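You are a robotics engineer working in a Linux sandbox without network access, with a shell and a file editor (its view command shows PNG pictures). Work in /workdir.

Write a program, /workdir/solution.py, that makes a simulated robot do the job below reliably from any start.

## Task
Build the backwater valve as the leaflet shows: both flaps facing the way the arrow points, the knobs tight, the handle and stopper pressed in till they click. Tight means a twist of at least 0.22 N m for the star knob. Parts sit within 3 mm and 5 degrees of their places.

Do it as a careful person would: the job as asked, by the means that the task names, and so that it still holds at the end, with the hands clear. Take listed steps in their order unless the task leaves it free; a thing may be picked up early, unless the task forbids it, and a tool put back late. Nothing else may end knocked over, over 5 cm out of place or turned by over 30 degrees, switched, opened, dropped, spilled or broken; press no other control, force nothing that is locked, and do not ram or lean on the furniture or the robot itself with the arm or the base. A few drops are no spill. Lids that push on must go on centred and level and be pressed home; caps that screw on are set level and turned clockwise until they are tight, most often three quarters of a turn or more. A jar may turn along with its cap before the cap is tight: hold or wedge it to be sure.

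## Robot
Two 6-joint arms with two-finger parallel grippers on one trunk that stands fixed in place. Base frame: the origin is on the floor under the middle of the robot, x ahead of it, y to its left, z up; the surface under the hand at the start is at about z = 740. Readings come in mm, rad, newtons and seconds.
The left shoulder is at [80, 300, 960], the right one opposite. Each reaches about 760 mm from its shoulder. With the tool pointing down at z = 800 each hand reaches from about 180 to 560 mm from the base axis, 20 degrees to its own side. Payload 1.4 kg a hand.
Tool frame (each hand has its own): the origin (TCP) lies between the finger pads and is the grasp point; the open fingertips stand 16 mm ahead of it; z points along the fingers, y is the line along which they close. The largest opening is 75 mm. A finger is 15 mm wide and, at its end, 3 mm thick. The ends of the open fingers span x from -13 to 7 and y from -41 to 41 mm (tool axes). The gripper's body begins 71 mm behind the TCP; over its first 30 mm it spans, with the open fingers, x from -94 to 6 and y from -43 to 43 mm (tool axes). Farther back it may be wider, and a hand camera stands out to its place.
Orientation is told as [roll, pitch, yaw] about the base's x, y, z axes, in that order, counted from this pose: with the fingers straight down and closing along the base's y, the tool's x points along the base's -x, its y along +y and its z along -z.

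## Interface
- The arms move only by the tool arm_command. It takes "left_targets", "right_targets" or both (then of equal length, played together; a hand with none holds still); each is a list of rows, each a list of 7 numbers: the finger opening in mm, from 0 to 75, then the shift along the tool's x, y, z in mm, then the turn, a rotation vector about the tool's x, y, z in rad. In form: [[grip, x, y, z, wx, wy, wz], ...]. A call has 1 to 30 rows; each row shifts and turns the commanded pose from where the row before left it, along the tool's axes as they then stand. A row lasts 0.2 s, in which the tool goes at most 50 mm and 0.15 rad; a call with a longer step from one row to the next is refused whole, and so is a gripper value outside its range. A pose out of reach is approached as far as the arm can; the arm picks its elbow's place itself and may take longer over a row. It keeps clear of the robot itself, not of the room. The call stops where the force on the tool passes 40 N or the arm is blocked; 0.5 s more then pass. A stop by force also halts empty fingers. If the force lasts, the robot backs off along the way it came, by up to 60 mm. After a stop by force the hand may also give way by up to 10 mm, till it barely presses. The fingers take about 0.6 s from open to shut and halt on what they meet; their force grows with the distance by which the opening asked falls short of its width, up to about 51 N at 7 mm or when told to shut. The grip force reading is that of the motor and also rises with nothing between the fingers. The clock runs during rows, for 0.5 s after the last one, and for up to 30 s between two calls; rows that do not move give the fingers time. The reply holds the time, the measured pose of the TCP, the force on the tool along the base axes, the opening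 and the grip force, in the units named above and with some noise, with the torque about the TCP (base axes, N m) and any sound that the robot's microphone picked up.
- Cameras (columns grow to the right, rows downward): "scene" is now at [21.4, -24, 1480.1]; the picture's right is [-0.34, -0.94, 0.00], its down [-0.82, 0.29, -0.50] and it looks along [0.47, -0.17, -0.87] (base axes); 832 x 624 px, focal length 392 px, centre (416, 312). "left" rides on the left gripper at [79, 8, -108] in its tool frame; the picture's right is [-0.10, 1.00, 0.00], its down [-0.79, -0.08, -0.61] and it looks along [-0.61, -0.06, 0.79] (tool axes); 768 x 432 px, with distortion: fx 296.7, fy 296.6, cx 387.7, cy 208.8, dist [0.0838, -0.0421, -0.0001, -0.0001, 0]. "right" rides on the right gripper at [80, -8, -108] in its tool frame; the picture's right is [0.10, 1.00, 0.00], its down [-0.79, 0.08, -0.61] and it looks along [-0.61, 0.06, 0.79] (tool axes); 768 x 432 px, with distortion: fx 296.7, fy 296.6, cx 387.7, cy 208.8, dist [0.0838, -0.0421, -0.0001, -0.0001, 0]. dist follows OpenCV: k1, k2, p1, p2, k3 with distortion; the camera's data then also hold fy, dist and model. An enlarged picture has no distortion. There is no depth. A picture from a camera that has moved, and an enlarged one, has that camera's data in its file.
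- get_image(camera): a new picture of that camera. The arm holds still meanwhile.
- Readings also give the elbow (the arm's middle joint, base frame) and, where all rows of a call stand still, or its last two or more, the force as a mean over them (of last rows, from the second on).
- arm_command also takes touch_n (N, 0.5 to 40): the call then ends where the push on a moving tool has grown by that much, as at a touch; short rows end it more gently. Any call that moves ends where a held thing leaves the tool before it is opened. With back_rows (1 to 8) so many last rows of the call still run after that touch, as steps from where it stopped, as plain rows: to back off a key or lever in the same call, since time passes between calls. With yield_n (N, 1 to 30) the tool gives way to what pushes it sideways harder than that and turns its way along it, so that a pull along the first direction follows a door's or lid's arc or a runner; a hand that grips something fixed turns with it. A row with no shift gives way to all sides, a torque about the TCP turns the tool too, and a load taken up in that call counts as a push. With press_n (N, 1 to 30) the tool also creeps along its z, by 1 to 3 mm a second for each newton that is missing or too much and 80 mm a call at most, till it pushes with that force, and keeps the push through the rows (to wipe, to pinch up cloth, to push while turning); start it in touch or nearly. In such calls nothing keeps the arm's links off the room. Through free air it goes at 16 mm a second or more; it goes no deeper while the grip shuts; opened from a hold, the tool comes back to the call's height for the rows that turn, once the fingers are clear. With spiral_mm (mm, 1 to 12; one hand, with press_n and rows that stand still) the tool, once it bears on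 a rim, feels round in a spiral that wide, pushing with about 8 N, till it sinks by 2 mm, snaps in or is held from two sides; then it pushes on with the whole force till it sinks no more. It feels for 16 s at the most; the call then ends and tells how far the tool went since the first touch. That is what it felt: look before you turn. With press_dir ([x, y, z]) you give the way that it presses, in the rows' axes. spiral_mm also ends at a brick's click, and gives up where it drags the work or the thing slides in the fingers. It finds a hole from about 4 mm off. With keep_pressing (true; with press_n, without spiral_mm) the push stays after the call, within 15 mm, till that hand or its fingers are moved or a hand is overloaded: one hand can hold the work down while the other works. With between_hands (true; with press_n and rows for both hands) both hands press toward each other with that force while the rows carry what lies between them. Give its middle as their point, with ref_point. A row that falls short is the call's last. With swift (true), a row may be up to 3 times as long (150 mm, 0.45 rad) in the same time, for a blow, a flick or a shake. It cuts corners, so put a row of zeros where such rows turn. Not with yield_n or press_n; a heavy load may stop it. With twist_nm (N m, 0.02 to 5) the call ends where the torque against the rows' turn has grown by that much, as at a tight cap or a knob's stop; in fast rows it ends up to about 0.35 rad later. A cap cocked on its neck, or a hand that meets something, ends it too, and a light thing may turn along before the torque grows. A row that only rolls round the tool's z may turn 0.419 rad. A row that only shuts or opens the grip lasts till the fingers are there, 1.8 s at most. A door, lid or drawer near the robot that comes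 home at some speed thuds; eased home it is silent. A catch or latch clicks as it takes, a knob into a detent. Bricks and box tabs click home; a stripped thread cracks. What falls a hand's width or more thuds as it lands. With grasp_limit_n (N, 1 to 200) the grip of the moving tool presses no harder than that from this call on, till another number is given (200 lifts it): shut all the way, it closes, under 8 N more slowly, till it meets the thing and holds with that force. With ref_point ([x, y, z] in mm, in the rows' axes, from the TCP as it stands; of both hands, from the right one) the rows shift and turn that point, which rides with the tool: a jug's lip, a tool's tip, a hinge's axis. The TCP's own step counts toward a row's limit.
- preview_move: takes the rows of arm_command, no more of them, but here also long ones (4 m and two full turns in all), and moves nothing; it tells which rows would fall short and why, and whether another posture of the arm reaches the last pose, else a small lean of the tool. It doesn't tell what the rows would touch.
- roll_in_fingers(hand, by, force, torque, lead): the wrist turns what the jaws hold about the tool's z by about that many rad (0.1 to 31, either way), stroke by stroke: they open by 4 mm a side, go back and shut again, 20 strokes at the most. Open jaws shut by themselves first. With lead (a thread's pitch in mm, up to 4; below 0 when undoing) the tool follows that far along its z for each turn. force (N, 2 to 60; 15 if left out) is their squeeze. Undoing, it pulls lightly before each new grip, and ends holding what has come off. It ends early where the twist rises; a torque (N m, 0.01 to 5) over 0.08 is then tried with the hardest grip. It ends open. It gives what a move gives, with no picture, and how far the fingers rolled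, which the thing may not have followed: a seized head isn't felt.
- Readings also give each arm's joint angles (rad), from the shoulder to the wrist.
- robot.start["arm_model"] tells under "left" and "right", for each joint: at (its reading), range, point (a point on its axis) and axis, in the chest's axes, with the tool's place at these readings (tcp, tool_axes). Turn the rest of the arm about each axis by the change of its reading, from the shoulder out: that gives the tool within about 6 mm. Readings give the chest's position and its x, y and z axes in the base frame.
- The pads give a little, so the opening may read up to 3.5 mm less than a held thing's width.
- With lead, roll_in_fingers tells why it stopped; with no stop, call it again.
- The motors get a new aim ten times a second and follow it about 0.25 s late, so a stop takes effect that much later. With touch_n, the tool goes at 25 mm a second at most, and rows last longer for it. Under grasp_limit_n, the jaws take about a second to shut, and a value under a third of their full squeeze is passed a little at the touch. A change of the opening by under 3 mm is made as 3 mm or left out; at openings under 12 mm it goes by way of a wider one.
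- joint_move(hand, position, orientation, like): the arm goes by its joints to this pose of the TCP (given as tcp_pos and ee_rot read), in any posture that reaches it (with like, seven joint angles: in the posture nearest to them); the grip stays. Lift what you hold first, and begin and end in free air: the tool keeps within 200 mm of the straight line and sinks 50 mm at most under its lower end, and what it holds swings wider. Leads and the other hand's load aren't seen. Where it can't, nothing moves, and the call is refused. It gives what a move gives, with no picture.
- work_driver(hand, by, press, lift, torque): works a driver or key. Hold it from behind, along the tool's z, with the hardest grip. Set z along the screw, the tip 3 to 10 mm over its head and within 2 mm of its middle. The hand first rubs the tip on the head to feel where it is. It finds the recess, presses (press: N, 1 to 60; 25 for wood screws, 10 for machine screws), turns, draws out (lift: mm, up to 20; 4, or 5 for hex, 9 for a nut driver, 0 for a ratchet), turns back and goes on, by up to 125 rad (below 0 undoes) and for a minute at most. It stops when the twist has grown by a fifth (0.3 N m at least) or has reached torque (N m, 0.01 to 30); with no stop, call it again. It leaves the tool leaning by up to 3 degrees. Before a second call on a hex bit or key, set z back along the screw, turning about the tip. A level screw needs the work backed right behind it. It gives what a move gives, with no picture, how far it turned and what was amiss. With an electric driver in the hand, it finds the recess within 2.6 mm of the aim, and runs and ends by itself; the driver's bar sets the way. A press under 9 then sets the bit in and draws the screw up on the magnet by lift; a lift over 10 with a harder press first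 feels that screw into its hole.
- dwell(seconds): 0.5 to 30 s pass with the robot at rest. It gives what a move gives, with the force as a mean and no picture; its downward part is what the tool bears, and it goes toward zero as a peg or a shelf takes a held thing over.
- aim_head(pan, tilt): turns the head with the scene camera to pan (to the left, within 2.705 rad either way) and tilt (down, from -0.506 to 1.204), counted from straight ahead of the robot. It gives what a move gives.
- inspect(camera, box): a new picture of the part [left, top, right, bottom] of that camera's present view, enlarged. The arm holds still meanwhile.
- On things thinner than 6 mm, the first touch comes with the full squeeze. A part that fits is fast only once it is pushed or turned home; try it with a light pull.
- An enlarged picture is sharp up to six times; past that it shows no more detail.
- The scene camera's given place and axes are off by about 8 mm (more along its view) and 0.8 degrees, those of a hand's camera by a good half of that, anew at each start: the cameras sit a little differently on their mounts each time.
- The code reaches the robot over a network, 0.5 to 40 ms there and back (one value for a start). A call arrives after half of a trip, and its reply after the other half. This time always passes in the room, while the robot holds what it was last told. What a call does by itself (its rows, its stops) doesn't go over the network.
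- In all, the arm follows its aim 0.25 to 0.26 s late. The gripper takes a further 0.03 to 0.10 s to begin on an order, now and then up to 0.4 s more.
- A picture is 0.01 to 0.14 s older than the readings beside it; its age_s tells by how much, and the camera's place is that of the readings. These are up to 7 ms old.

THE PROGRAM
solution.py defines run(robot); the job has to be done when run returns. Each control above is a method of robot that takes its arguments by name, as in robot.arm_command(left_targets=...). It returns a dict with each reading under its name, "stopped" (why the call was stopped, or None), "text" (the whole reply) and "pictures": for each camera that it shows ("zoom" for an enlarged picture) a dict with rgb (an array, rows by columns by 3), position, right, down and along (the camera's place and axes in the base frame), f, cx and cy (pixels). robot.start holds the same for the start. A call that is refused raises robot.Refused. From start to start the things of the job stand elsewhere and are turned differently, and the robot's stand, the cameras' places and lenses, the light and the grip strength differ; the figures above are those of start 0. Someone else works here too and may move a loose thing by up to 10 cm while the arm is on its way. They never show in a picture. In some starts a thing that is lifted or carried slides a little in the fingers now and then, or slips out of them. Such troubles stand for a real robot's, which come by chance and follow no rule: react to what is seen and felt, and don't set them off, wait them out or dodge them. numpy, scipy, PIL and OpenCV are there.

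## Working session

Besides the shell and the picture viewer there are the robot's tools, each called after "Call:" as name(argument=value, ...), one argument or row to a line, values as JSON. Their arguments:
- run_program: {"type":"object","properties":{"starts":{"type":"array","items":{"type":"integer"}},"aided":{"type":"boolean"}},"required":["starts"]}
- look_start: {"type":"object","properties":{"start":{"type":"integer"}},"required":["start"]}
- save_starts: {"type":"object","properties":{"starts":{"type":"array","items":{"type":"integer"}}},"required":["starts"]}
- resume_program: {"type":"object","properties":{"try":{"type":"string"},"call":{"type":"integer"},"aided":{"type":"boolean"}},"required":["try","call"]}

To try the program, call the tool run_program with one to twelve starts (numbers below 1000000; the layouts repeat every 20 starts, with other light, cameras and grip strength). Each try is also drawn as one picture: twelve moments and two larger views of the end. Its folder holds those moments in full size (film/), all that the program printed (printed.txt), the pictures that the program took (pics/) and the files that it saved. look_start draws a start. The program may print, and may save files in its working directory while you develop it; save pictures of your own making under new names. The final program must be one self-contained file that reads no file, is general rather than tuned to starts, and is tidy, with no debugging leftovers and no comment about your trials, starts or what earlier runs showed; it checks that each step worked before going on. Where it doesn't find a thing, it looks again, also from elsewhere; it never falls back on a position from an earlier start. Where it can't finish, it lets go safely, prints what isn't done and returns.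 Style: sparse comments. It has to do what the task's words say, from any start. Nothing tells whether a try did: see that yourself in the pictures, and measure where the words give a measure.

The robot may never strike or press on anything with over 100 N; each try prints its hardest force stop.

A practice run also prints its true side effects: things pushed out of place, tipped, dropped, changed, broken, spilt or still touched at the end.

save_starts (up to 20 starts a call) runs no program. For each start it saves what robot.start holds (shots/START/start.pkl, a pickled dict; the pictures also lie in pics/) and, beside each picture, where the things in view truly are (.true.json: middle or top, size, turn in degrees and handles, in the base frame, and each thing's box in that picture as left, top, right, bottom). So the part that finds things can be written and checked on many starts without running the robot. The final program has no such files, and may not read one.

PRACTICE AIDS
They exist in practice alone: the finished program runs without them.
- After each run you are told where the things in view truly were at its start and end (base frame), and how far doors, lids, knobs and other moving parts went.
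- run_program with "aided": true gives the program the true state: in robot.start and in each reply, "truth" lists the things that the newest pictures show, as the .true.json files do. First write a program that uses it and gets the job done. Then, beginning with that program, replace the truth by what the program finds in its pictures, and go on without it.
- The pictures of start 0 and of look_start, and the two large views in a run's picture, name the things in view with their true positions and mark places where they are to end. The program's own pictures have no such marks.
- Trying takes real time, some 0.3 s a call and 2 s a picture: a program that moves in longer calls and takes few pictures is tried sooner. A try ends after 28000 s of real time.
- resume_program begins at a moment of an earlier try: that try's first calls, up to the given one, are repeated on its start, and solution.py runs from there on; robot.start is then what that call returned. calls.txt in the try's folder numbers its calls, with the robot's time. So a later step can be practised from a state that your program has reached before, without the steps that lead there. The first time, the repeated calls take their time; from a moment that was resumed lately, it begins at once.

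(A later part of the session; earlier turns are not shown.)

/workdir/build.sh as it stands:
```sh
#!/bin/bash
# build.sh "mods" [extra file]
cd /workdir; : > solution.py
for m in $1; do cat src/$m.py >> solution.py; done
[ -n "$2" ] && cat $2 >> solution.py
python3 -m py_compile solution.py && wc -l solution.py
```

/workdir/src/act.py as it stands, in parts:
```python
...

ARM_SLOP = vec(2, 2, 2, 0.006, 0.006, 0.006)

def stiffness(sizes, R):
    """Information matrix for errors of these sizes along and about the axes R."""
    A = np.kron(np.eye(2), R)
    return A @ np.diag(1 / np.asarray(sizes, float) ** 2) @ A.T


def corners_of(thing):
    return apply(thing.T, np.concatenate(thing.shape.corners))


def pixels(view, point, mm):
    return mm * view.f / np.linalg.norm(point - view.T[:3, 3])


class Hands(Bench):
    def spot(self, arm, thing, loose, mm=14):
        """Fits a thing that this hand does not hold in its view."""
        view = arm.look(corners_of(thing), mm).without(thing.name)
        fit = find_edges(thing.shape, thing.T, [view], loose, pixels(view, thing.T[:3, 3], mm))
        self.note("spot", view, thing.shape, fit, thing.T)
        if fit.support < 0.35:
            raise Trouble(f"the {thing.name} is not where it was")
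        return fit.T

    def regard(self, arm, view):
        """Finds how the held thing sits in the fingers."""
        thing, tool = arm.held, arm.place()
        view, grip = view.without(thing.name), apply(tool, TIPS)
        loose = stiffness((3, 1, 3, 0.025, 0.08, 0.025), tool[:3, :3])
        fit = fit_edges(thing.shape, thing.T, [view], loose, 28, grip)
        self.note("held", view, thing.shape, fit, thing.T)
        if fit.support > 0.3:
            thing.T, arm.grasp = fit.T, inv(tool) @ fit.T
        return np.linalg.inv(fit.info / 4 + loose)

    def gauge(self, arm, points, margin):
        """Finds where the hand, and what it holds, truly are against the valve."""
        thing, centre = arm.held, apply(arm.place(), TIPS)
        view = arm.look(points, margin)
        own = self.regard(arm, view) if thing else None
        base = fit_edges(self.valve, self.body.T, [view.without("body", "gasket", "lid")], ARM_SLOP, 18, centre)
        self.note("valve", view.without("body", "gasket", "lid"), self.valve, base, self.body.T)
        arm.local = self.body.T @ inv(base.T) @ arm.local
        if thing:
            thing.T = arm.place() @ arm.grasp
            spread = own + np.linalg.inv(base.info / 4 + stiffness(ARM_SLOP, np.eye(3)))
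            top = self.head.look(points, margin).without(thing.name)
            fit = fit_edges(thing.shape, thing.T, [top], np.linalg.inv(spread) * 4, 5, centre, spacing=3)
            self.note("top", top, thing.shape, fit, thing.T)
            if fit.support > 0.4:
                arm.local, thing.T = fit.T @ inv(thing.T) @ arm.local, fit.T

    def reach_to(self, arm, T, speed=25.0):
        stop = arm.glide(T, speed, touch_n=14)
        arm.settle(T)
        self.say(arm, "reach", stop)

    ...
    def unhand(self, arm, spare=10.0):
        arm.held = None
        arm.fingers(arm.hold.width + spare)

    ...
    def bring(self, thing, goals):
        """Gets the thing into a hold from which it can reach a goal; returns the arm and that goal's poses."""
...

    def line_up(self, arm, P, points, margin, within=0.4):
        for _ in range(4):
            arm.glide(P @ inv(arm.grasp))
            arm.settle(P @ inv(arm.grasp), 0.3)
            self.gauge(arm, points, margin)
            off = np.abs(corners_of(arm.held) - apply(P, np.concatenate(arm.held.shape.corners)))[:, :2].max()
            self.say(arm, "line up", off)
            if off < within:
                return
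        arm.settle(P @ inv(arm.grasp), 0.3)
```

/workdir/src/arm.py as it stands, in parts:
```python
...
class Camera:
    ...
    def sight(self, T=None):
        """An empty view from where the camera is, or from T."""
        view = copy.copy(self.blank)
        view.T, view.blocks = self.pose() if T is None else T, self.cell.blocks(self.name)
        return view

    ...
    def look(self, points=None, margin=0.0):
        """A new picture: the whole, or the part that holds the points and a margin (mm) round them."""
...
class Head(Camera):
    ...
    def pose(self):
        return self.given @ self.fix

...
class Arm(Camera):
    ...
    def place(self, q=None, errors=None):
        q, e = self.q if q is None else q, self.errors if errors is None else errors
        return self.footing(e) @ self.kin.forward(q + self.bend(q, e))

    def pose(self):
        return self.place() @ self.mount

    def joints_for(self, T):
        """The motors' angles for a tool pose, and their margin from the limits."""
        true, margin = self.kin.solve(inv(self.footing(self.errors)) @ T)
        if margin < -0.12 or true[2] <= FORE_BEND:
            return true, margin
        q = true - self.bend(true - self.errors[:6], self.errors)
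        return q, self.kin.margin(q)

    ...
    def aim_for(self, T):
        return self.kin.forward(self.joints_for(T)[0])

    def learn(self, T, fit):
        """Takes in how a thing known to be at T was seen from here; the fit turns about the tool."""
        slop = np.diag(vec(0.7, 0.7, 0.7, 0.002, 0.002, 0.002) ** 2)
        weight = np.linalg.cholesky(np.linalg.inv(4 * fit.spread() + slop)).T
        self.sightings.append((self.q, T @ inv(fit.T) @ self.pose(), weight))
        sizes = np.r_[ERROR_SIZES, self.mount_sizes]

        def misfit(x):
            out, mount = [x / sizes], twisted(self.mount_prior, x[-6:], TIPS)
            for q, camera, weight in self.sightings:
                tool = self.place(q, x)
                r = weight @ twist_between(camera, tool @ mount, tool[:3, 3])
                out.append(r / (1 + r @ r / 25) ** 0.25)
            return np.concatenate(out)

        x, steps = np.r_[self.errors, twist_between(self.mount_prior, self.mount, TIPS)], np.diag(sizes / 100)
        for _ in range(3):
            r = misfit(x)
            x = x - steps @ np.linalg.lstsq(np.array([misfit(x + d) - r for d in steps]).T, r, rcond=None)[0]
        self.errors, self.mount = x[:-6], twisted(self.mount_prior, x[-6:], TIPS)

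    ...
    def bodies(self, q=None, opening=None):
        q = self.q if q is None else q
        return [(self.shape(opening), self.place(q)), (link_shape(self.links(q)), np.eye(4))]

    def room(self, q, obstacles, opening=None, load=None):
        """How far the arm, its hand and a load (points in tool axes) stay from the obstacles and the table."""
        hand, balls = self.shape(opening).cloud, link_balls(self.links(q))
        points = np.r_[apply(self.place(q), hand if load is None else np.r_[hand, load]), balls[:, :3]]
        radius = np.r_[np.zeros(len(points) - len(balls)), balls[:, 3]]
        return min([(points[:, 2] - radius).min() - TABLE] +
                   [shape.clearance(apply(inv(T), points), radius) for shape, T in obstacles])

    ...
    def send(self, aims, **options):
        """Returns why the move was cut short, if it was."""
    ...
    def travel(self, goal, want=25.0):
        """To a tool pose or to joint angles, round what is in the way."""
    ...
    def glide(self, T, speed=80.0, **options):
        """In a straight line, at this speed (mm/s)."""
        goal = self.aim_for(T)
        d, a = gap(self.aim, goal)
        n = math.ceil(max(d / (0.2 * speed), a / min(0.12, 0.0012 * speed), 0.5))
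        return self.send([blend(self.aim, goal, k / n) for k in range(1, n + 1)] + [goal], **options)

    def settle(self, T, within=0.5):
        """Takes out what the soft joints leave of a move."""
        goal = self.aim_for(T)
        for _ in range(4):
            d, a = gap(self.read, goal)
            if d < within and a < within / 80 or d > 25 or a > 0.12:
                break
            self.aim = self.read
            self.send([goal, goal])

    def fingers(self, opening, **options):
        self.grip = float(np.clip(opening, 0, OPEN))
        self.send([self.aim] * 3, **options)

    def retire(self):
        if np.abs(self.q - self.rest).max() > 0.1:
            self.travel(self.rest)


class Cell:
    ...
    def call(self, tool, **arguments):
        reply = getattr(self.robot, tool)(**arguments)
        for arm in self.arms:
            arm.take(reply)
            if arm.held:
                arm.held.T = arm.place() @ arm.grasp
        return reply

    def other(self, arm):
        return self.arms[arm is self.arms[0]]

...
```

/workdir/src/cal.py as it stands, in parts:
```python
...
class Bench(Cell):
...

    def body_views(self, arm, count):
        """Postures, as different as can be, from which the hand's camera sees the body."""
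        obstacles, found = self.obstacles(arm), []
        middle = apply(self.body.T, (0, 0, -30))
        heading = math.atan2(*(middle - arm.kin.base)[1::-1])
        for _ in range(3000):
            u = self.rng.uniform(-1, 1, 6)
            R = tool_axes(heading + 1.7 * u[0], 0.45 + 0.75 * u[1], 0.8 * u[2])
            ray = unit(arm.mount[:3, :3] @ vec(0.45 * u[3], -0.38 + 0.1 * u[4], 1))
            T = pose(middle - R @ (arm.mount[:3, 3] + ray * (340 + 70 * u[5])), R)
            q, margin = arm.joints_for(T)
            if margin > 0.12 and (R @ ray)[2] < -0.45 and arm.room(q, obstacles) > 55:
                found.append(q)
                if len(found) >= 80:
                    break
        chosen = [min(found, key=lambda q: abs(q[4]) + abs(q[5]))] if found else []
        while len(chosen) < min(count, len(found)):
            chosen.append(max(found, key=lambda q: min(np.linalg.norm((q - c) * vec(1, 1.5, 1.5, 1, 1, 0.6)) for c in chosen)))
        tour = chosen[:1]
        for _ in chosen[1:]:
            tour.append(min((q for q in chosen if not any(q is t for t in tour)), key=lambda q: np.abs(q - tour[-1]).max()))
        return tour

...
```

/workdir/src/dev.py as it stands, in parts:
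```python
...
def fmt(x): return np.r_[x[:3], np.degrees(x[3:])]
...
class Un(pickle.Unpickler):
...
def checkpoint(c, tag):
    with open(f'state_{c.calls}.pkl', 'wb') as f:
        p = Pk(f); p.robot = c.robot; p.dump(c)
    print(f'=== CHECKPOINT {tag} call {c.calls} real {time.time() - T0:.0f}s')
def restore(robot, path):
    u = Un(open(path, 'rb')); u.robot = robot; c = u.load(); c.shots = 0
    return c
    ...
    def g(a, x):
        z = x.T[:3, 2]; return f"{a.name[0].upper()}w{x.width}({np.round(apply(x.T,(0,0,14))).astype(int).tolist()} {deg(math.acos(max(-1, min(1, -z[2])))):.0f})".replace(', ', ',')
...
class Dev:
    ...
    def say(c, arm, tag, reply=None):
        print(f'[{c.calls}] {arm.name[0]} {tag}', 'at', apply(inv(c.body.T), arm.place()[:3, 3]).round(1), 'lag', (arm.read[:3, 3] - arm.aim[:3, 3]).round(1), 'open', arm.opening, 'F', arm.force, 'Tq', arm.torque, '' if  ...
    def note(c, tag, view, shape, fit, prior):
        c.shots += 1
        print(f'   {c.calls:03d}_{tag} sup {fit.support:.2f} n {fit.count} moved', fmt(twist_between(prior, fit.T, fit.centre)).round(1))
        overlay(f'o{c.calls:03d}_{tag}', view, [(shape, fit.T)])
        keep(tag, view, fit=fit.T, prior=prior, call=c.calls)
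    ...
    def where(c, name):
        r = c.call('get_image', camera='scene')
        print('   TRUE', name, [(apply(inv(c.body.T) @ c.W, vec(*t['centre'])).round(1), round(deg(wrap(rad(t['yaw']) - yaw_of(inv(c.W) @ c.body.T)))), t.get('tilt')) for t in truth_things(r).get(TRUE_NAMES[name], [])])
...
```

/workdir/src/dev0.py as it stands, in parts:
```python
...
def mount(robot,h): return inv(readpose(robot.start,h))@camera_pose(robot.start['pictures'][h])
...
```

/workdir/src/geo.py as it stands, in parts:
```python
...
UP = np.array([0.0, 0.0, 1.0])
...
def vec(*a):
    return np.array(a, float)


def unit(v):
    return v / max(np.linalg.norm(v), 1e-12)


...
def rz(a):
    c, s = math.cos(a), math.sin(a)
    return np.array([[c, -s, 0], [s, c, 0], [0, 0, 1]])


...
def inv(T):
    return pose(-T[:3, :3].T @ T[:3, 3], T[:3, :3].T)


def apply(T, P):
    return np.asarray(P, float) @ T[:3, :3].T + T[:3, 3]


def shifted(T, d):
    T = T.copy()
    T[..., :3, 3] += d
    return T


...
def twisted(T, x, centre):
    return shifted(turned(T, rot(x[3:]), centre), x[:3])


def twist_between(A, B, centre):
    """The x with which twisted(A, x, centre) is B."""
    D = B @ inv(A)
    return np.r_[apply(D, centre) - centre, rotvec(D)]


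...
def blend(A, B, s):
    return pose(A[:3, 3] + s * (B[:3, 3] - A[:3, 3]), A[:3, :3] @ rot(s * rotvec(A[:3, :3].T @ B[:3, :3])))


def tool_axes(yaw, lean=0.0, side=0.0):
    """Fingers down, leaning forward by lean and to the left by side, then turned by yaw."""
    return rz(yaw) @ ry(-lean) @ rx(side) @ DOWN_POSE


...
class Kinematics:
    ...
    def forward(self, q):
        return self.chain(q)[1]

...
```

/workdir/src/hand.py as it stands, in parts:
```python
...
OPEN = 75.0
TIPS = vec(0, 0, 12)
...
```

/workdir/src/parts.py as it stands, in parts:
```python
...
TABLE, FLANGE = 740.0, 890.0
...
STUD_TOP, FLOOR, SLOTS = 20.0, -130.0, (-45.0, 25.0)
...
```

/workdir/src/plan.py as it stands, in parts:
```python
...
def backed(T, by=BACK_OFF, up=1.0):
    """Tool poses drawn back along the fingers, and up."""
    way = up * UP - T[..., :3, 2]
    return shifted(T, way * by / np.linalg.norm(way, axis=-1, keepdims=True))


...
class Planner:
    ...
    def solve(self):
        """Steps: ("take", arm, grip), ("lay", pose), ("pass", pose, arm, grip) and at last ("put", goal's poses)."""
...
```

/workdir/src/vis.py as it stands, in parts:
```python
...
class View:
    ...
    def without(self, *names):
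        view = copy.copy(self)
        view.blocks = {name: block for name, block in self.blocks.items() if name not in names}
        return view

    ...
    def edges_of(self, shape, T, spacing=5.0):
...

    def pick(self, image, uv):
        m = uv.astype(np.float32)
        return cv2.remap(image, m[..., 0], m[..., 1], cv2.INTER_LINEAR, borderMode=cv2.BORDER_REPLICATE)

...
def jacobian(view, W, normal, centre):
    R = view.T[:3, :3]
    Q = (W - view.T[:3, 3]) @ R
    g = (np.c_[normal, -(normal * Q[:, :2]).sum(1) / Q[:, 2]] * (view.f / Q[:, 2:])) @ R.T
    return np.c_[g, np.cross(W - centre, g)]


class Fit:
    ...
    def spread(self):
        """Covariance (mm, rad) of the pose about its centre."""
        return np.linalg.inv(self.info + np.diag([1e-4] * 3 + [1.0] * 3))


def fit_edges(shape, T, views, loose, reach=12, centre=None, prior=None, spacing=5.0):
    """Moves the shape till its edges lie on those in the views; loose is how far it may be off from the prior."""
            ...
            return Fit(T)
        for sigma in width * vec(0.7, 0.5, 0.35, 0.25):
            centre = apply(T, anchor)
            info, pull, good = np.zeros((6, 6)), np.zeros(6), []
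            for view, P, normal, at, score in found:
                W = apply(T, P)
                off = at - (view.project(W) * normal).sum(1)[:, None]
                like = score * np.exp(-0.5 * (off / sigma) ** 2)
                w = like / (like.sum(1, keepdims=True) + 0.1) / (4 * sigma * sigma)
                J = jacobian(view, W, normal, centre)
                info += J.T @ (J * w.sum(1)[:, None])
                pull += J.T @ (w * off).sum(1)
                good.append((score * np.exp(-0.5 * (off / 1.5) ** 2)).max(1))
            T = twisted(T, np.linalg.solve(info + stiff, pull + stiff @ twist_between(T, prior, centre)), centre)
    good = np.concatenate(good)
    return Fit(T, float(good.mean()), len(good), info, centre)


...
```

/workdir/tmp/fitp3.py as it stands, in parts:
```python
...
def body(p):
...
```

View /workdir/tmp/a.jpg

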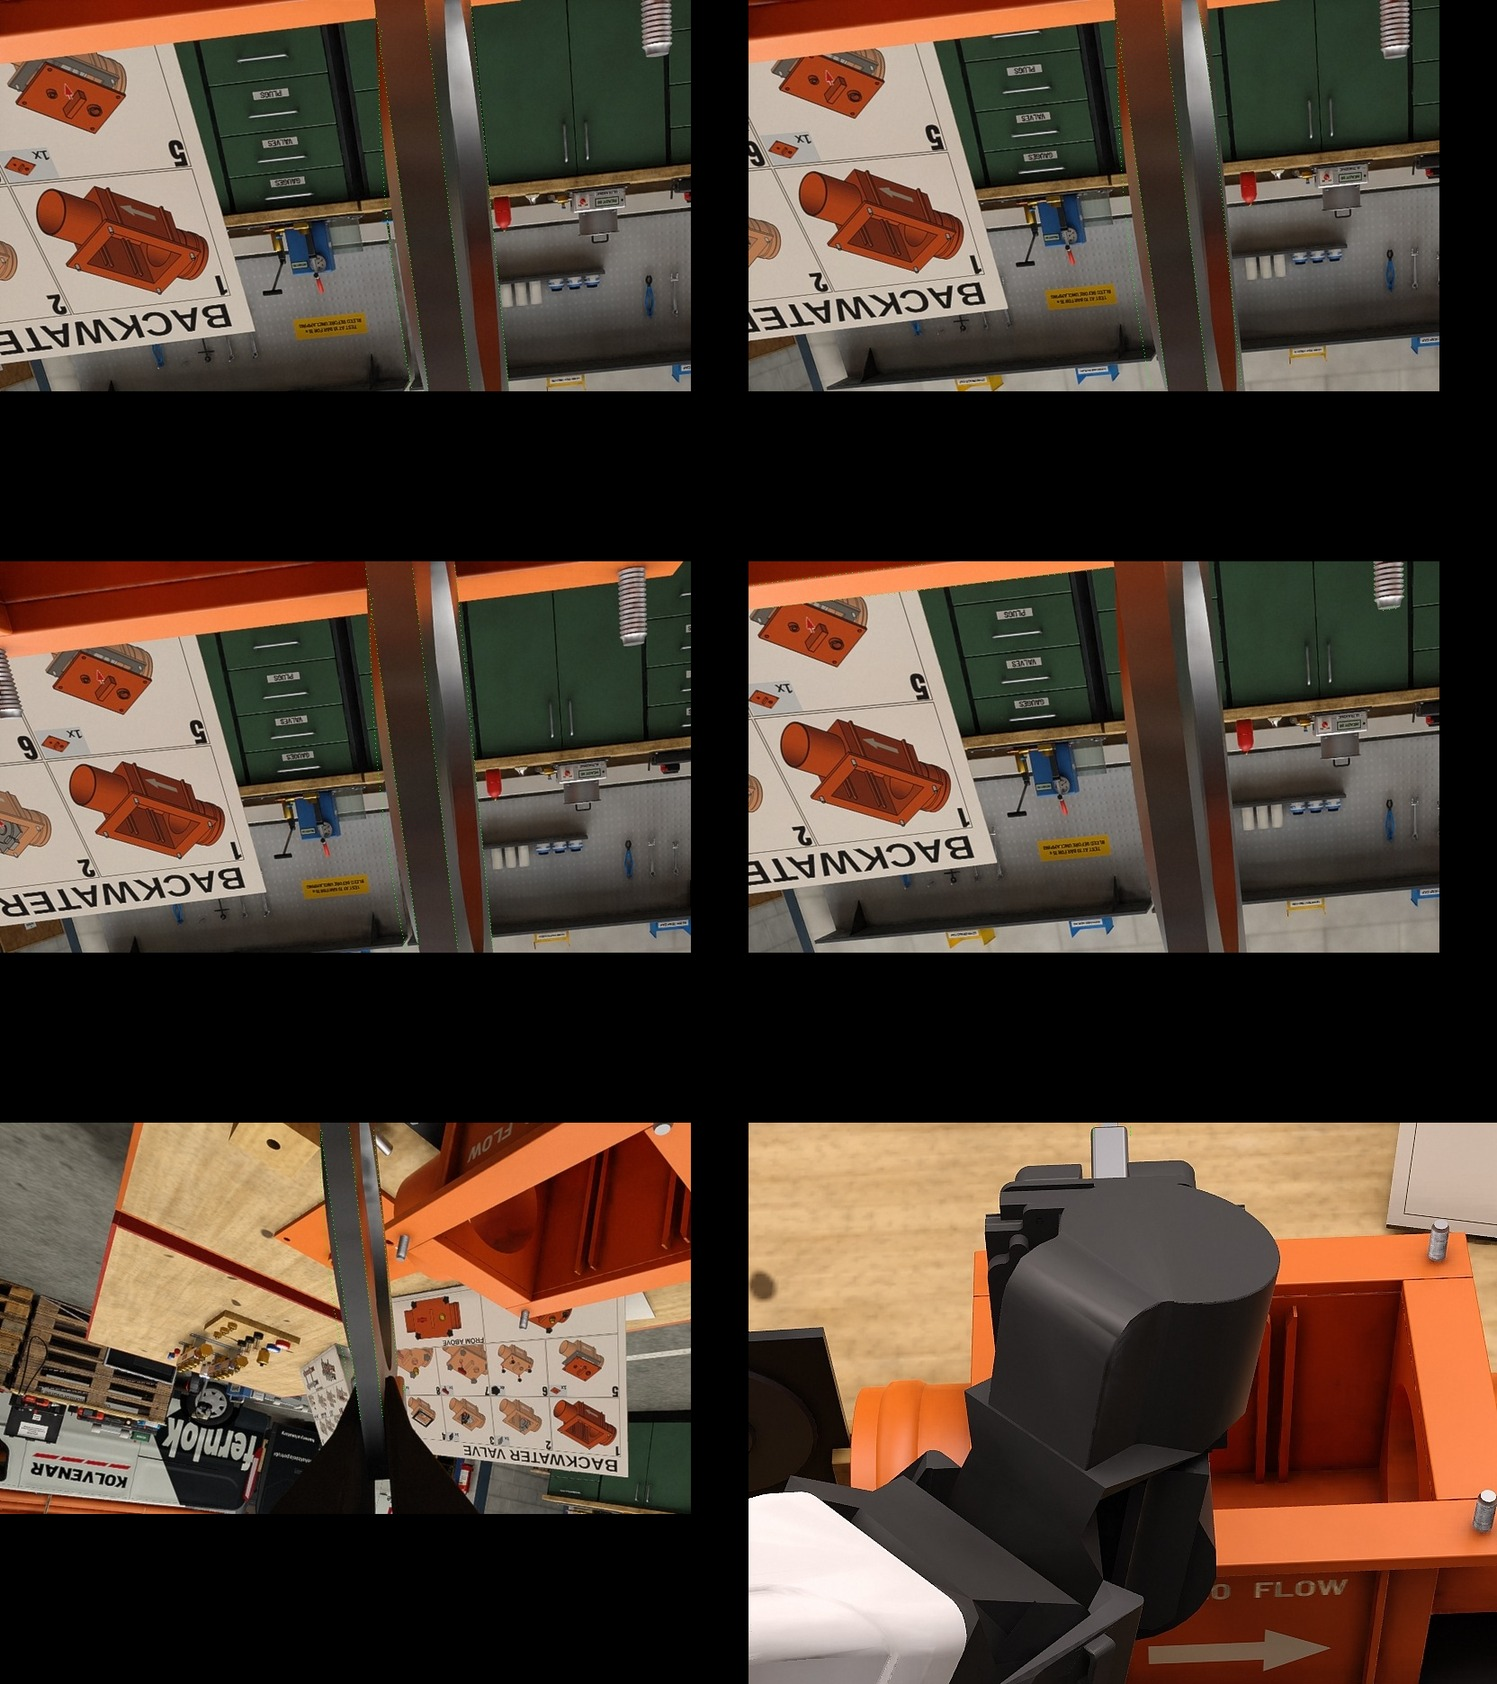

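```bash
cd /workdir && sed -n 84,90p runs/009_start2/calls.txt | cut -c1-250; grep -B12 FAIL tmp/plan_all.txt | grep -E "^--|FAIL"; cat > tmp/e5.py <<'E'
def run(robot):
    c = restore(robot, '/workdir/runs/009_start2/state_83.pkl'); a = c.arms[0]
    at = lambda x, y, z, w=0: c.body.T @ pose((x, y, z), rz(w))
    a.travel(at(-45, 0, 50) @ inv(a.grasp))
    q0 = a.kin.solve(a.aim)[0]; print('q0', q0, a.q)
    def go(dq, tag):
        a.send([a.kin.forward(q0 + d) for d in dq])
        print(tag, 'cmd', np.round(1000 * dq[-1], 1), 'got', np.round(1000 * (a.q - q0), 1), 'pos', a.read[:3, 3] - a.kin.forward(q0)[:3, 3], 'F', a.force)
    one = np.ones(6) / 1000
    for s in (0, 0, 1, 2, 3, 4, 6, 8, 12, 11, 10, 9, 8, 6, 4, 0, -4, -8, -12, 0):
        go([one * s] * 2, 'step')
    for s in (0, 1, 2, 0):
        go([one * (s + d) for d in (12, 12, -9, -9, 6, 6, -4, -4, 2, 2, 0, 0)], 'dither')
    for s in (0, 1, 2, 0):
        go([one * (s + d) for d in (12, 12, 6, 2, 0, 0)], 'oneside')
    c.call('dwell', seconds=3); print('dwell', np.round(1000 * (a.q - q0), 1))
    print(c.reply['text'])
E
./build.sh "geo vis parts hand arm cal plan act dev" tmp/e5.py
```

```text
84 161.1 s arm_command
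85 162.2 s arm_command
86 163.1 s arm_command
87 164.0 s arm_command
88 165.0 s arm_command
89 165.9 s arm_command
90 165.9 s inspect
-- 0
  knob 2     FAIL 1.5s pick 0 put 120
--
-- 4
  lid        FAIL 2.3s pick 0 put 74
--
-- 14
  knob 2     FAIL 1.2s pick 0 put 100
1532 solution.py
```

Call:
resume_program(
  try="009_start2",
  call=83,
  aided=true,
)

```text
start 2: the program ran to its end; ended at 202 s after 30 calls; force stops 0; side effects: bw steel is still touched; picture: runs/010_start2/film.png
truly, at the start (base frame, mm): steel flap gate middle [567.0, 204.0, 815.0], turned -178.0 degrees; black flap gate middle [637.0, 206.0, 815.0], turned -178.0 degrees; lid gasket middle [404.0, 229.0, 757.0], turned -90.0 degrees; backwater valve lid middle [600.0, -415.0, 758.0], turned 85.0 degrees; star knob middle [350.0, 65.0, 753.0], turned 76.0 degrees; star knob middle [357.0, -31.0, 753.0], turned 53.0 degrees; star knob middle [398.0, -177.0, 753.0], turned 10.0 degrees; star knob middle [416.0, 48.0, 753.0], turned -129.0 degrees; locking handle middle [481.0, -221.0, 752.0], turned -95.0 degrees; test stopper middle [434.0, -75.0, 756.0], turned -91.0 degrees; lever block middle [415.0, -290.0, 757.0], turned -90.0 degrees; gasket rest middle [404.0, 229.0, 748.0], turned -90.0 degrees; gate rack middle [607.0, 205.0, 762.0], turned 2.0 degrees
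truly, at the end (base frame, mm): steel flap gate middle [571.0, 1.0, 990.0], turned -90.0 degrees; black flap gate middle [635.0, 205.0, 815.0], turned -178.0 degrees; lid gasket middle [404.0, 229.0, 757.0], turned -90.0 degrees; backwater valve lid middle [600.0, -415.0, 758.0], turned 85.0 degrees; star knob middle [350.0, 65.0, 753.0], turned 76.0 degrees; star knob middle [357.0, -31.0, 753.0], turned 53.0 degrees; star knob middle [398.0, -177.0, 753.0], turned 10.0 degrees; star knob middle [416.0, 48.0, 753.0], turned -129.0 degrees; locking handle middle [481.0, -221.0, 752.0], turned -95.0 degrees; test stopper middle [434.0, -75.0, 756.0], turned -91.0 degrees; gate rack middle [605.0, 204.0, 762.0], turned 2.0 degrees; gasket rest middle [404.0, 229.0, 748.0], turned -90.0 degrees; lever block middle [415.0, -290.0, 757.0], turned -90.0 degrees
1.58] F [ 1.  -2.  -2.6]
step cmd [4. 4. 4. 4. 4. 4.] got [  2.5  18.  -16.1  33.4  10.6  -0.1] pos [ 0.8  -0.87 -8.88] F [ 0.2  0.1 -2.3]
step cmd [0. 0. 0. 0. 0. 0.] got [ -0.3  14.2 -15.9  25.2  12.6   0.1] pos [ 0.4  -2.87 -5.58] F [ 0.5  0.2 -2.2]
step cmd [-4. -4. -4. -4. -4. -4.] got [ -3.7  10.3 -22.3  24.7   7.7  -0.1] pos [ 0.1  -4.27 -0.58] F [-0.1  0.6 -3.4]
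step cmd [-8. -8. -8. -8. -8. -8.] got [ -8.    5.9 -18.9  12.9  -1.9  -3.6] pos [-0.7  -5.07  2.72] F [ 0.8 -1.6 -2.2]
step cmd [-12. -12. -12. -12. -12. -12.] got [ -8.4   1.4 -24.6  12.4  -1.7 -11. ] pos [-0.4  -6.07  7.62] F [ 0.9 -0.1 -2.1]
step cmd [0. 0. 0. 0. 0. 0.] got [  0.3   6.2 -10.1  20.4   8.1   0.2] pos [-0.1  -1.17 -2.88] F [-1.1  0.  -2.8]
dither cmd [0. 0. 0. 0. 0. 0.] got [-0.7  6.2 -9.7 27.3  8.1 -0.5] pos [-1.   -1.07 -4.28] F [ 0.4 -0.1 -2.3]
dither cmd [1. 1. 1. 1. 1. 1.] got [  2.8   8.8 -11.   24.7  14.9   5.4] pos [ 0.4  -0.77 -4.88] F [-0.1 -0.8 -1.9]
dither cmd [2. 2. 2. 2. 2. 2.] got [ 0.3 10.5 -9.2 25.4  9.   3.1] pos [-0.4  -0.87 -6.38] F [-1.5  0.7 -3.3]
dither cmd [0. 0. 0. 0. 0. 0.] got [  1.5  13.7 -18.7  24.3   9.8  -0.1] pos [ 1.4  -1.97 -3.88] F [-0.8  0.3 -2.3]
oneside cmd [0. 0. 0. 0. 0. 0.] got [  3.8   9.9 -12.5  27.4  15.5   2.7] pos [ 0.7  -0.57 -5.28] F [ 1.4 -0.2 -2.7]
oneside cmd [1. 1. 1. 1. 1. 1.] got [ 2.8 11.2 -5.  19.7 13.1  6.9] pos [ 0.2  -0.17 -7.68] F [ 0.8 -0.9 -2. ]
oneside cmd [2. 2. 2. 2. 2. 2.] got [ 6.  12.8 -5.8 27.  19.1  9.3] pos [ 0.6   0.83 -9.68] F [ 0.  -0.8 -2.2]
oneside cmd [0. 0. 0. 0. 0. 0.] got [  0.9  12.2 -12.9  25.5   9.3   3.6] pos [ 0.3  -1.17 -5.78] F [ 0.   0.5 -3.2]
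dwell [  1.3  11.7 -13.2  25.6  10.7   3.9]
time_s: 201.7
left_tcp_pos: [520.7, 3.0, 1031.6]
left_ee_rot: [-0.215, -1.3, 0.23]
left_contact_force: [1.1, 0.7, -1.4]
left_mean force: [-0.17, 0.24, -2.49]
left_ft_torque: [-0.01, 0.11, 0.01]
left_opening: 5.8
left_finger_force: 51.0
left_joint angles: [0.759, 0.374, 0.0, 1.688, -0.131, 2.306, 0.305]
left_elbow: [144.4, 220.0, 1205.9]
right_tcp_pos: [153.5, -542.5, 1084.7]
right_ee_rot: [-0.003, -0.543, -1.196]
right_contact_force: [0.2, -0.2, -0.3]
right_mean force: [0.12, -0.04, -0.13]
right_ft_torque: [0.01, -0.04, -0.02]
right_opening: 53.7
right_finger_force: 0.0
right_joint angles: [-1.201, -0.298, 0.0, 1.698, 1.199, 1.573, -0.005]
right_elbow: [38.9, -246.2, 1211.9]
chest position: [0.2, -0.0, 960.0]
chest axes: [[1.0, 0.0, 0.0], [0.0, 1.0, 0.0], [0.0, 0.0, 1.0]]
head pan, tilt: [-0.026, 0.969]
```

```bash
cd /workdir && head -17 runs/010_start2/printed.txt | cut -c1-200
```

```text
q0 [-0.76  0.36  1.7  -0.16 -0.74 -0.31] [-0.76  0.37  1.68 -0.11 -0.73 -0.32]
step cmd [0. 0. 0. 0. 0. 0.] got [  3.6   8.6 -25.1  46.1  17.1  -5.7] pos [ 0.6  -1.27 -2.68] F [-0.1  0.1 -1.9]
step cmd [0. 0. 0. 0. 0. 0.] got [  3.6   8.7 -25.2  46.3  17.1  -5.5] pos [ 0.6  -1.27 -2.68] F [ 0.   0.1 -1.3]
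step cmd [1. 1. 1. 1. 1. 1.] got [  3.3  12.9 -21.3  37.1  16.8   0.4] pos [ 1.   -1.57 -4.88] F [ 2.1 -0.5 -2.6]
step cmd [2. 2. 2. 2. 2. 2.] got [  4.8  14.  -14.2  28.8  16.4  -0.2] pos [ 1.3  -0.67 -6.98] F [-0.7  0.8 -2.1]
step cmd [3. 3. 3. 3. 3. 3.] got [  5.4  15.4 -14.8  28.   16.1  -0.8] pos [ 1.7  -0.57 -7.28] F [ 0.   0.4 -1.3]
step cmd [4. 4. 4. 4. 4. 4.] got [  6.1  15.7 -15.6  34.6  15.3   0.2] pos [ 1.5   0.33 -8.28] F [-1.5  0.1 -1.8]
step cmd [6. 6. 6. 6. 6. 6.] got [ 7.2 16.7 -7.  25.8 13.7  5.3] pos [  1.5    1.63 -10.78] F [ 0.7  0.8 -2.4]
step cmd [8. 8. 8. 8. 8. 8.] got [ 8.3 17.9 -8.8 30.2 17.2  6.9] pos [  1.7    1.73 -11.58] F [ 0.   0.4 -1.9]
step cmd [12. 12. 12. 12. 12. 12.] got [11.5 22.2 -8.4 40.6 16.1  6.5] pos [  1.9    4.03 -15.78] F [ 0.4 -0.8 -1.7]
step cmd [11. 11. 11. 11. 11. 11.] got [ 11.4  22.1 -10.4  45.5  16.5   5.5] pos [  1.7    4.03 -15.78] F [-0.7  0.7 -1.8]
step cmd [10. 10. 10. 10. 10. 10.] got [10.4 21.6 -5.4 36.5 19.9  7.2] pos [  1.4    3.03 -16.18] F [ 0.2 -1.2 -1.4]
step cmd [9. 9. 9. 9. 9. 9.] got [10.3 18.2 -4.9 35.3 22.3  8. ] pos [  1.2    2.73 -14.48] F [-0.4  0.2 -2.2]
step cmd [8. 8. 8. 8. 8. 8.] got [ 8.3 18.1 -8.  36.  20.9  8.3] pos [  1.     1.73 -13.18] F [-0.6 -0.4 -2.9]
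step cmd [6. 6. 6. 6. 6. 6.] got [ 5.6 17.4 -6.5 26.3 16.8 10.7] pos [  0.9    0.73 -11.58] F [ 1.  -2.  -2.6]
step cmd [4. 4. 4. 4. 4. 4.] got [  2.5  18.  -16.1  33.4  10.6  -0.1] pos [ 0.8  -0.87 -8.88] F [ 0.2  0.1 -2.3]
step cmd [0. 0. 0. 0. 0. 0.] got [ -0.3  14.2 -15.9  25.2  12.6   0.1] pos [ 0.4  -2.87 -5.58] F [ 0.5  0.2 -2.2]
```

```bash
cd /workdir
python3 - <<'E'
p='src/vis.py';s=open(p).read()
s=s.replace('''                w = like / (like.sum(1, keepdims=True) + 0.1) / (4 * sigma * sigma)
''','''                w = like / (like.sum(1, keepdims=True) + 0.1) / (4 * sigma * sigma + view.doubt(W))
''')
s=s.replace('''    def pick(self, image, uv):''','''    def pixels(self, point, mm):
        return mm * self.f / np.linalg.norm(point - self.T[:3, 3])

    def doubt(self, W):
        """Variance (px) to give each edge point for the errors that neighbouring points share."""
        return len(W) / 30 * (0.1 + self.pixels(W.mean(0), 0.15) ** 2)

    def information(self, shape, T, centre):
        """What this view would tell about the shape's pose."""
        P, _, normal = self.edges_of(shape, T, 4.0)
        if len(P) < 12:
            return np.zeros((6, 6))
        J = jacobian(self, apply(T, P), normal, centre)
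        return J.T @ J / (1 + self.doubt(apply(T, P)))

    def pick(self, image, uv):''')
open(p,'w').write(s)

p='src/cal.py';s=open(p).read()
a=s.index('    def body_views');b=s.index('        chosen = [min(found')
s=s[:a]+'''    def viewpoints(self, arm, target, distances, slopes, obstacles, room=55.0):
        """Postures from which the hand's camera looks down on the target, at these distances (mm) and slopes."""
        heading = math.atan2(*(target - arm.kin.base)[1::-1])
        for u in self.rng.uniform(-1, 1, (4000, 6)):
            R = tool_axes(heading + 1.7 * u[0], 0.45 + 0.9 * u[1], u[2])
            ray = unit(arm.mount[:3, :3] @ vec(0.45 * u[3], -0.34 + 0.12 * u[4], 1))
            if slopes[0] < -(R @ ray)[2] < slopes[1]:
                q, margin = arm.joints_for(pose(target - R @ (arm.mount[:3, 3] + ray * np.interp(u[5], (-1, 1), distances)), R))
                if margin > 0.12 and arm.room(q, obstacles) > room:
                    yield q

    def body_views(self, arm, count):
        """Postures, as different as can be, from which the hand's camera sees the body."""
        found = list(itertools.islice(self.viewpoints(arm, apply(self.body.T, (0, 0, -30)), (270, 410), (0.45, 1), self.obstacles(arm)), 80))
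'''+s[b:]
s=s.replace("np.linalg.inv(4 * fit.spread() + slop)","np.linalg.inv(fit.spread() + slop)")
open(p,'w').write(s)

p='src/arm.py';s=open(p).read()
s=s.replace("np.linalg.inv(4 * fit.spread() + slop)","np.linalg.inv(2 * fit.spread() + slop)")
a=s.index('    def settle');b=s.index('    def fingers')
s=s[:a]+'''    def settle(self, T, within=0.6, points=None, tries=5):
        """Takes out what the soft joints leave of a move, as it shows at these points (tool axes)."""
        goal, points = self.aim_for(T), np.array([TIPS, (0, 0, -30)]) if points is None else points
        for k in range(tries):
            off = np.linalg.norm((apply(self.read, points) - apply(goal, points)) * (1, 1, 0.5), axis=1).max()
            if off < within or off > 30:
                break
            self.aim = blend(goal, self.read, 0.7 if k else 1.0)
            self.send([goal, goal])
        return off

'''+s[b:]
open(p,'w').write(s)

p='src/act.py';s=open(p).read()
s=s.replace('''def pixels(view, point, mm):
    return mm * view.f / np.linalg.norm(point - view.T[:3, 3])
''','''def in_series(*infos):
    """The information that is left when the errors of several measurements add up."""
    return np.linalg.inv(sum(np.linalg.inv(info + stiffness((100, 100, 100, 1, 1, 1), np.eye(3))) for info in infos))


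def sideways_doubt(info, points, centre):
    """How far (mm, one sigma) these points may be off sideways."""
    J = np.array([np.r_[axis, np.cross(p - centre, axis)] for p in points for axis in np.eye(3)[:2]])
    return math.sqrt(((J @ np.linalg.inv(info)) * J).sum(1).max())
''').replace("pixels(view, thing.T[:3, 3], mm)","view.pixels(thing.T[:3, 3], mm)")
s=s.replace("return np.linalg.inv(fit.info / 4 + loose)","return fit.info * (fit.support > 0.3) + loose")
a=s.index('    def gauge');b=s.index('    def reach_to')
s=s[:a]+'''    def set_by_valve(self, view, centre):
        """Corrects a hand's view by how the valve shows in it; returns the correction and how sure it is."""
        seen = view.without("body", "gasket", "lid") if not any(a.held and a.held.name in ("gasket", "lid") for a in self.arms) else view.without("body")
        fit = fit_edges(self.valve, self.body.T, [seen], 1.5 * ARM_SLOP, 18, centre)
        self.note("valve", seen, self.valve, fit, self.body.T)
        good = fit.support > 0.4
        change = self.body.T @ inv(fit.T) if good else np.eye(4)
        view.T = change @ view.T
        return change, fit.info * good + stiffness(ARM_SLOP, np.eye(3))

    def gauge(self, arm, focus, watcher=None):
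        """Finds where the held thing truly is against the valve; focus is the points to look at."""
        thing, centre = arm.held, apply(arm.place(), TIPS)
        view = arm.look(focus, 20)
        in_hand = self.regard(arm, view)
        change, at_valve = self.set_by_valve(view, centre)
        arm.local = change @ arm.local
        T, info = arm.place() @ arm.grasp, in_series(in_hand, at_valve)
        thing.T = T
        for camera in (watcher, self.head):
            if camera and camera.sight().without(thing.name).information(thing.shape, T, centre).any():
                view = camera.look(focus, 20)
                sure = self.set_by_valve(view, centre)[1] if camera is watcher else stiffness((0.3, 0.3, 0.3, 0.001, 0.001, 0.001), np.eye(3))
                fit = fit_edges(thing.shape, thing.T, [view.without(thing.name)], in_series(info, sure) / 2, 18 if camera is watcher else 8, centre, spacing=4)
                self.note("watch" if camera is watcher else "top", view.without(thing.name), thing.shape, fit, thing.T)
                if fit.support > 0.4:
                    thing.T, info = fit.T, info + in_series(fit.info, sure)
        slid_by = np.linalg.solve(in_hand, in_series(in_hand, at_valve) @ twist_between(T, thing.T, centre))
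        arm.grasp = inv(arm.place()) @ twisted(T, slid_by, centre)
        arm.local = thing.T @ inv(arm.place() @ arm.grasp) @ arm.local
        return info

    def post_watcher(self, arm, poses, focus):
        """Sends the free hand to where its camera best adds to this one's view of the held thing."""
        watcher, thing, centre = self.other(arm), arm.held, apply(arm.place(), TIPS)
        slop, own = stiffness(ARM_SLOP, np.eye(3)), arm.sight()

        def information(view, known=0):
            return in_series(view.without(thing.name).information(thing.shape, thing.T, centre) + known,
                             view.without("body", "gasket", "lid").information(self.valve, self.body.T, centre) + slop)

        known = information(own, stiffness(GRASP_SLOP, arm.place()[:3, :3]))
        obstacles = self.obstacles(watcher) + [b for P in poses for b in arm.bodies(arm.joints_for(P @ inv(arm.grasp))[0], OPEN)]
        options = itertools.islice(self.viewpoints(watcher, focus.mean(0), (170, 340), (0.1, 0.95), obstacles, 45), 50)
        rated = [(sideways_doubt(known + information(watcher.sight(watcher.place(q) @ watcher.mount)), corners_of(thing), centre), q) for q in options]
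        print('   watcher', sideways_doubt(known, corners_of(thing), centre), np.sort([r for r, _ in rated])[:5], len(rated))
        for _, q in sorted(rated, key=lambda r: r[0])[:3]:
            try:
                watcher.travel(q, 40)
                return watcher
            except Trouble:
                pass

'''+s[b:]
s=s.replace("stiffness((3, 1, 3, 0.025, 0.08, 0.025), tool[:3, :3])","stiffness(GRASP_SLOP, tool[:3, :3])")
s=s.replace("ARM_SLOP = vec(2, 2, 2, 0.006, 0.006, 0.006)","ARM_SLOP, GRASP_SLOP = vec(2, 2, 2, 0.006, 0.006, 0.006), vec(2.5, 0.7, 2.5, 0.02, 0.06, 0.02)")
a=s.index('    def line_up')
s=s[:a]+'''    def line_up(self, arm, P, focus, watcher, lead):
        """Brings the held thing to P; lead is its points that go in first."""
        for _ in range(3):
            arm.glide(P @ inv(arm.grasp))
            arm.settle(P @ inv(arm.grasp), 0.8, apply(arm.grasp, lead))
            before = apply(arm.held.T, lead)
            info = self.gauge(arm, focus, watcher)
            change = np.abs(apply(arm.held.T, lead) - before)[:, :2].max()
            self.say(arm, "line up", (round(change, 2), round(sideways_doubt(info, before, apply(arm.place(), TIPS)), 2)))
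            if change < 0.6:
                break
        arm.glide(P @ inv(arm.grasp))
        self.say(arm, "settled", arm.settle(P @ inv(arm.grasp), 0.45, apply(arm.grasp, lead), 10))
'''
open(p,'w').write(s)
E
cat > tmp/e4.py <<'E'
def run(robot):
    c = restore(robot, '/workdir/runs/009_start2/state_83.pkl')
    at = lambda x, y, z, a=0: c.body.T @ pose((x, y, z), rz(a))
    for name, x in zip(('steel gate', 'black gate'), SLOTS):
        t = c.things[name]
        arm, poses = c.bring(t, [((z + 130) / 40, [at(x, 0, 12), at(x, 0, -50), at(x, 0, z)]) for z in (-130, -120, -110, -100, -90)])
        checkpoint(c, name + ' held')
        arm.travel(shifted(poses[0], 10 * UP) @ inv(arm.grasp))
        focus = apply(c.body.T, [(x, -70, -10), (x, 70, -10), (x, 0, 120)])
        w = c.post_watcher(arm, poses, focus)
        c.line_up(arm, shifted(poses[0], -8 * UP), focus, w, np.array([(0, -62, 0), (0, 62, 0), (0, 0, 40)]))
        c.where(name)
        for z in np.r_[-10, -25, -60, poses[-1][2, 3] - FLANGE]:
            stop = arm.glide(at(x, 0, z) @ inv(arm.grasp), 20, touch_n=12)
            c.say(arm, f'down {z}', stop); print(fmt(twist_between(at(x, 0, z), t.T, apply(t.T, (0, 0, 0)))))
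        c.where(name)
        if stop: return
        c.unhand(arm); t.T = at(x, 0, FLOOR)
        arm.glide(backed(arm.place(), 50)); w.retire(); arm.retire()
        c.where(name)
        checkpoint(c, name + ' in')
E
./build.sh "geo vis parts hand arm cal plan act dev" tmp/e4.py
```

```text
1597 solution.py
```

Call:
resume_program(
  try="009_start2",
  call=83,
  aided=true,
)

```text
start 2: the program crashed; ended at 284 s after 85 calls; force stops 0; side effects: bw black is still touched; picture: runs/011_start2/film.png
truly, at the start (base frame, mm): steel flap gate middle [567.0, 204.0, 815.0], turned -178.0 degrees; black flap gate middle [637.0, 206.0, 815.0], turned -178.0 degrees; lid gasket middle [404.0, 229.0, 757.0], turned -90.0 degrees; backwater valve lid middle [600.0, -415.0, 758.0], turned 85.0 degrees; star knob middle [350.0, 65.0, 753.0], turned 76.0 degrees; star knob middle [357.0, -31.0, 753.0], turned 53.0 degrees; star knob middle [398.0, -177.0, 753.0], turned 10.0 degrees; star knob middle [416.0, 48.0, 753.0], turned -129.0 degrees; locking handle middle [481.0, -221.0, 752.0], turned -95.0 degrees; test stopper middle [434.0, -75.0, 756.0], turned -91.0 degrees; lever block middle [415.0, -290.0, 757.0], turned -90.0 degrees; gasket rest middle [404.0, 229.0, 748.0], turned -90.0 degrees; gate rack middle [607.0, 205.0, 762.0], turned 2.0 degrees
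truly, at the end (base frame, mm): steel flap gate middle [570.0, 2.0, 823.0], turned -90.0 degrees; black flap gate middle [433.0, 74.0, 1030.0], turned 48.0 degrees; lid gasket middle [404.0, 229.0, 757.0], turned -90.0 degrees; backwater valve lid middle [600.0, -415.0, 758.0], turned 85.0 degrees; star knob middle [350.0, 65.0, 753.0], turned 76.0 degrees; star knob middle [357.0, -31.0, 753.0], turned 53.0 degrees; star knob middle [398.0, -177.0, 753.0], turned 10.0 degrees; star knob middle [416.0, 48.0, 753.0], turned -129.0 degrees; locking handle middle [481.0, -221.0, 752.0], turned -95.0 degrees; test stopper middle [434.0, -75.0, 756.0], turned -91.0 degrees; gasket rest middle [404.0, 229.0, 748.0], turned -90.0 degrees; gate rack middle [605.0, 204.0, 762.0], turned 2.0 degrees
w44([-4,0,124] 38) PASS t49 Rw6([0,-41,97] 60) put-100
   132_spot sup 0.68 n 409 moved [-5.2 -0.3 -0.1  0.3 -0.3 -0.2]
[138] l reach at [-245.5   54.1   21.8] lag [1.1 0.4 3.1] open 58.1 F [-0.7 -0.6 -1.4] Tq [ 0.03 -0.01  0.05] 
   139_spot sup 0.79 n 502 moved [ 1.2  1.9  0.1  0.1 -0.9  0.1]
[145] l reach at [-246.4   61.    -3. ] lag [-0.2 -0.7  1.8] open 58.1 F [ 3.3 -0.4 -0.9] Tq [ 0.03  0.03 -0.02] 
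[146] l clasp at [-247.5   61.2   -2.4] lag [-0.   0.4  2.4] open 42.8 F [ 0.5 -1.1  2.7] Tq [0.11 0.15 0.09] 
[147] l lift at [-247.3   58.8   45.2] lag [-2.5 -0.2 -2.4] open 42.8 F [-0.1  0.4 -0.8] Tq [-0.03 -0.01  0.02] 
   148_held sup 0.79 n 530 moved [-0.7  0.1  0.3  0.  -0.5  0.1]
PLAN PASS t49 Rw6([0,-41,97] 60) put-100
   151_held sup 0.74 n 527 moved [ 0.  -0.   0.2  0.1  0.1 -0.1]
   155_spot sup 0.60 n 271 moved [ 0.6 -0.   0.9 -0.2 -0.1 -0.3]
[161] r reach at [ -56.3 -149.4  211.1] lag [ 0.3 -0.   0.8] open 25.8 F [-1.  -0.1 -1.2] Tq [-0.02  0.   -0.01] 
   162_spot sup 0.66 n 225 moved [-1.6  1.  -2.7 -1.1  0.2  0.9]
[165] r reach at [ -72.9 -148.5  192.6] lag [ 0.  -0.   0.9] open 25.8 F [-1.2 -0.9 -1.3] Tq [ 0.   -0.01  0.  ] 
[166] r clasp at [ -72.8 -148.5  192.7] lag [ 0.  -0.1  1. ] open 5.4 F [ 0.1  0.5 -0.1] Tq [ 0.2   0.04 -0.09] 
[168] l back at [-146.3 -207.9  242.8] lag [-0.2  1.2  0.8] open 54.1 F [0.2 0.4 0.2] Tq [ 0.   -0.03  0.  ] 
Traceback (most recent call last):
  File "solution.py", line 1582, in run
    arm, poses = c.bring(t, [((z + 130) / 40, [at(x, 0, 12), at(x, 0, -50), at(x, 0, z)]) for z in (-130, -120, -110, -100, -90)])
                 ~~~~~~~^^^^^^^^^^^^^^^^^^^^^^^^^^^^^^^^^^^^^^^^^^^^^^^^^^^^^^^^^^^^^^^^^^^^^^^^^^^^^^^^^^^^^^^^^^^^^^^^^^^^^^^^^^
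  File "solution.py", line 1465, in bring
    self.hand_over(arm, *step)
    ~~~~~~~~~~~~~~^^^^^^^^^^^^
  File "solution.py", line 1449, in hand_over
    giver.retire()
    ~~~~~~~~~~~~^^
  File "solution.py", line 939, in retire
    self.travel(self.rest)
    ~~~~~~~~~~~^^^^^^^^^^^
  File "solution.py", line 899, in travel
    path, aims = self.route(goal, want), []
                 ~~~~~~~~~~^^^^^^^^^^^^
  File "solution.py", line 875, in route
    raise Trouble(f"no clear way for the {self.name} arm")
<run_path>.Trouble: no clear way for the left arm
```

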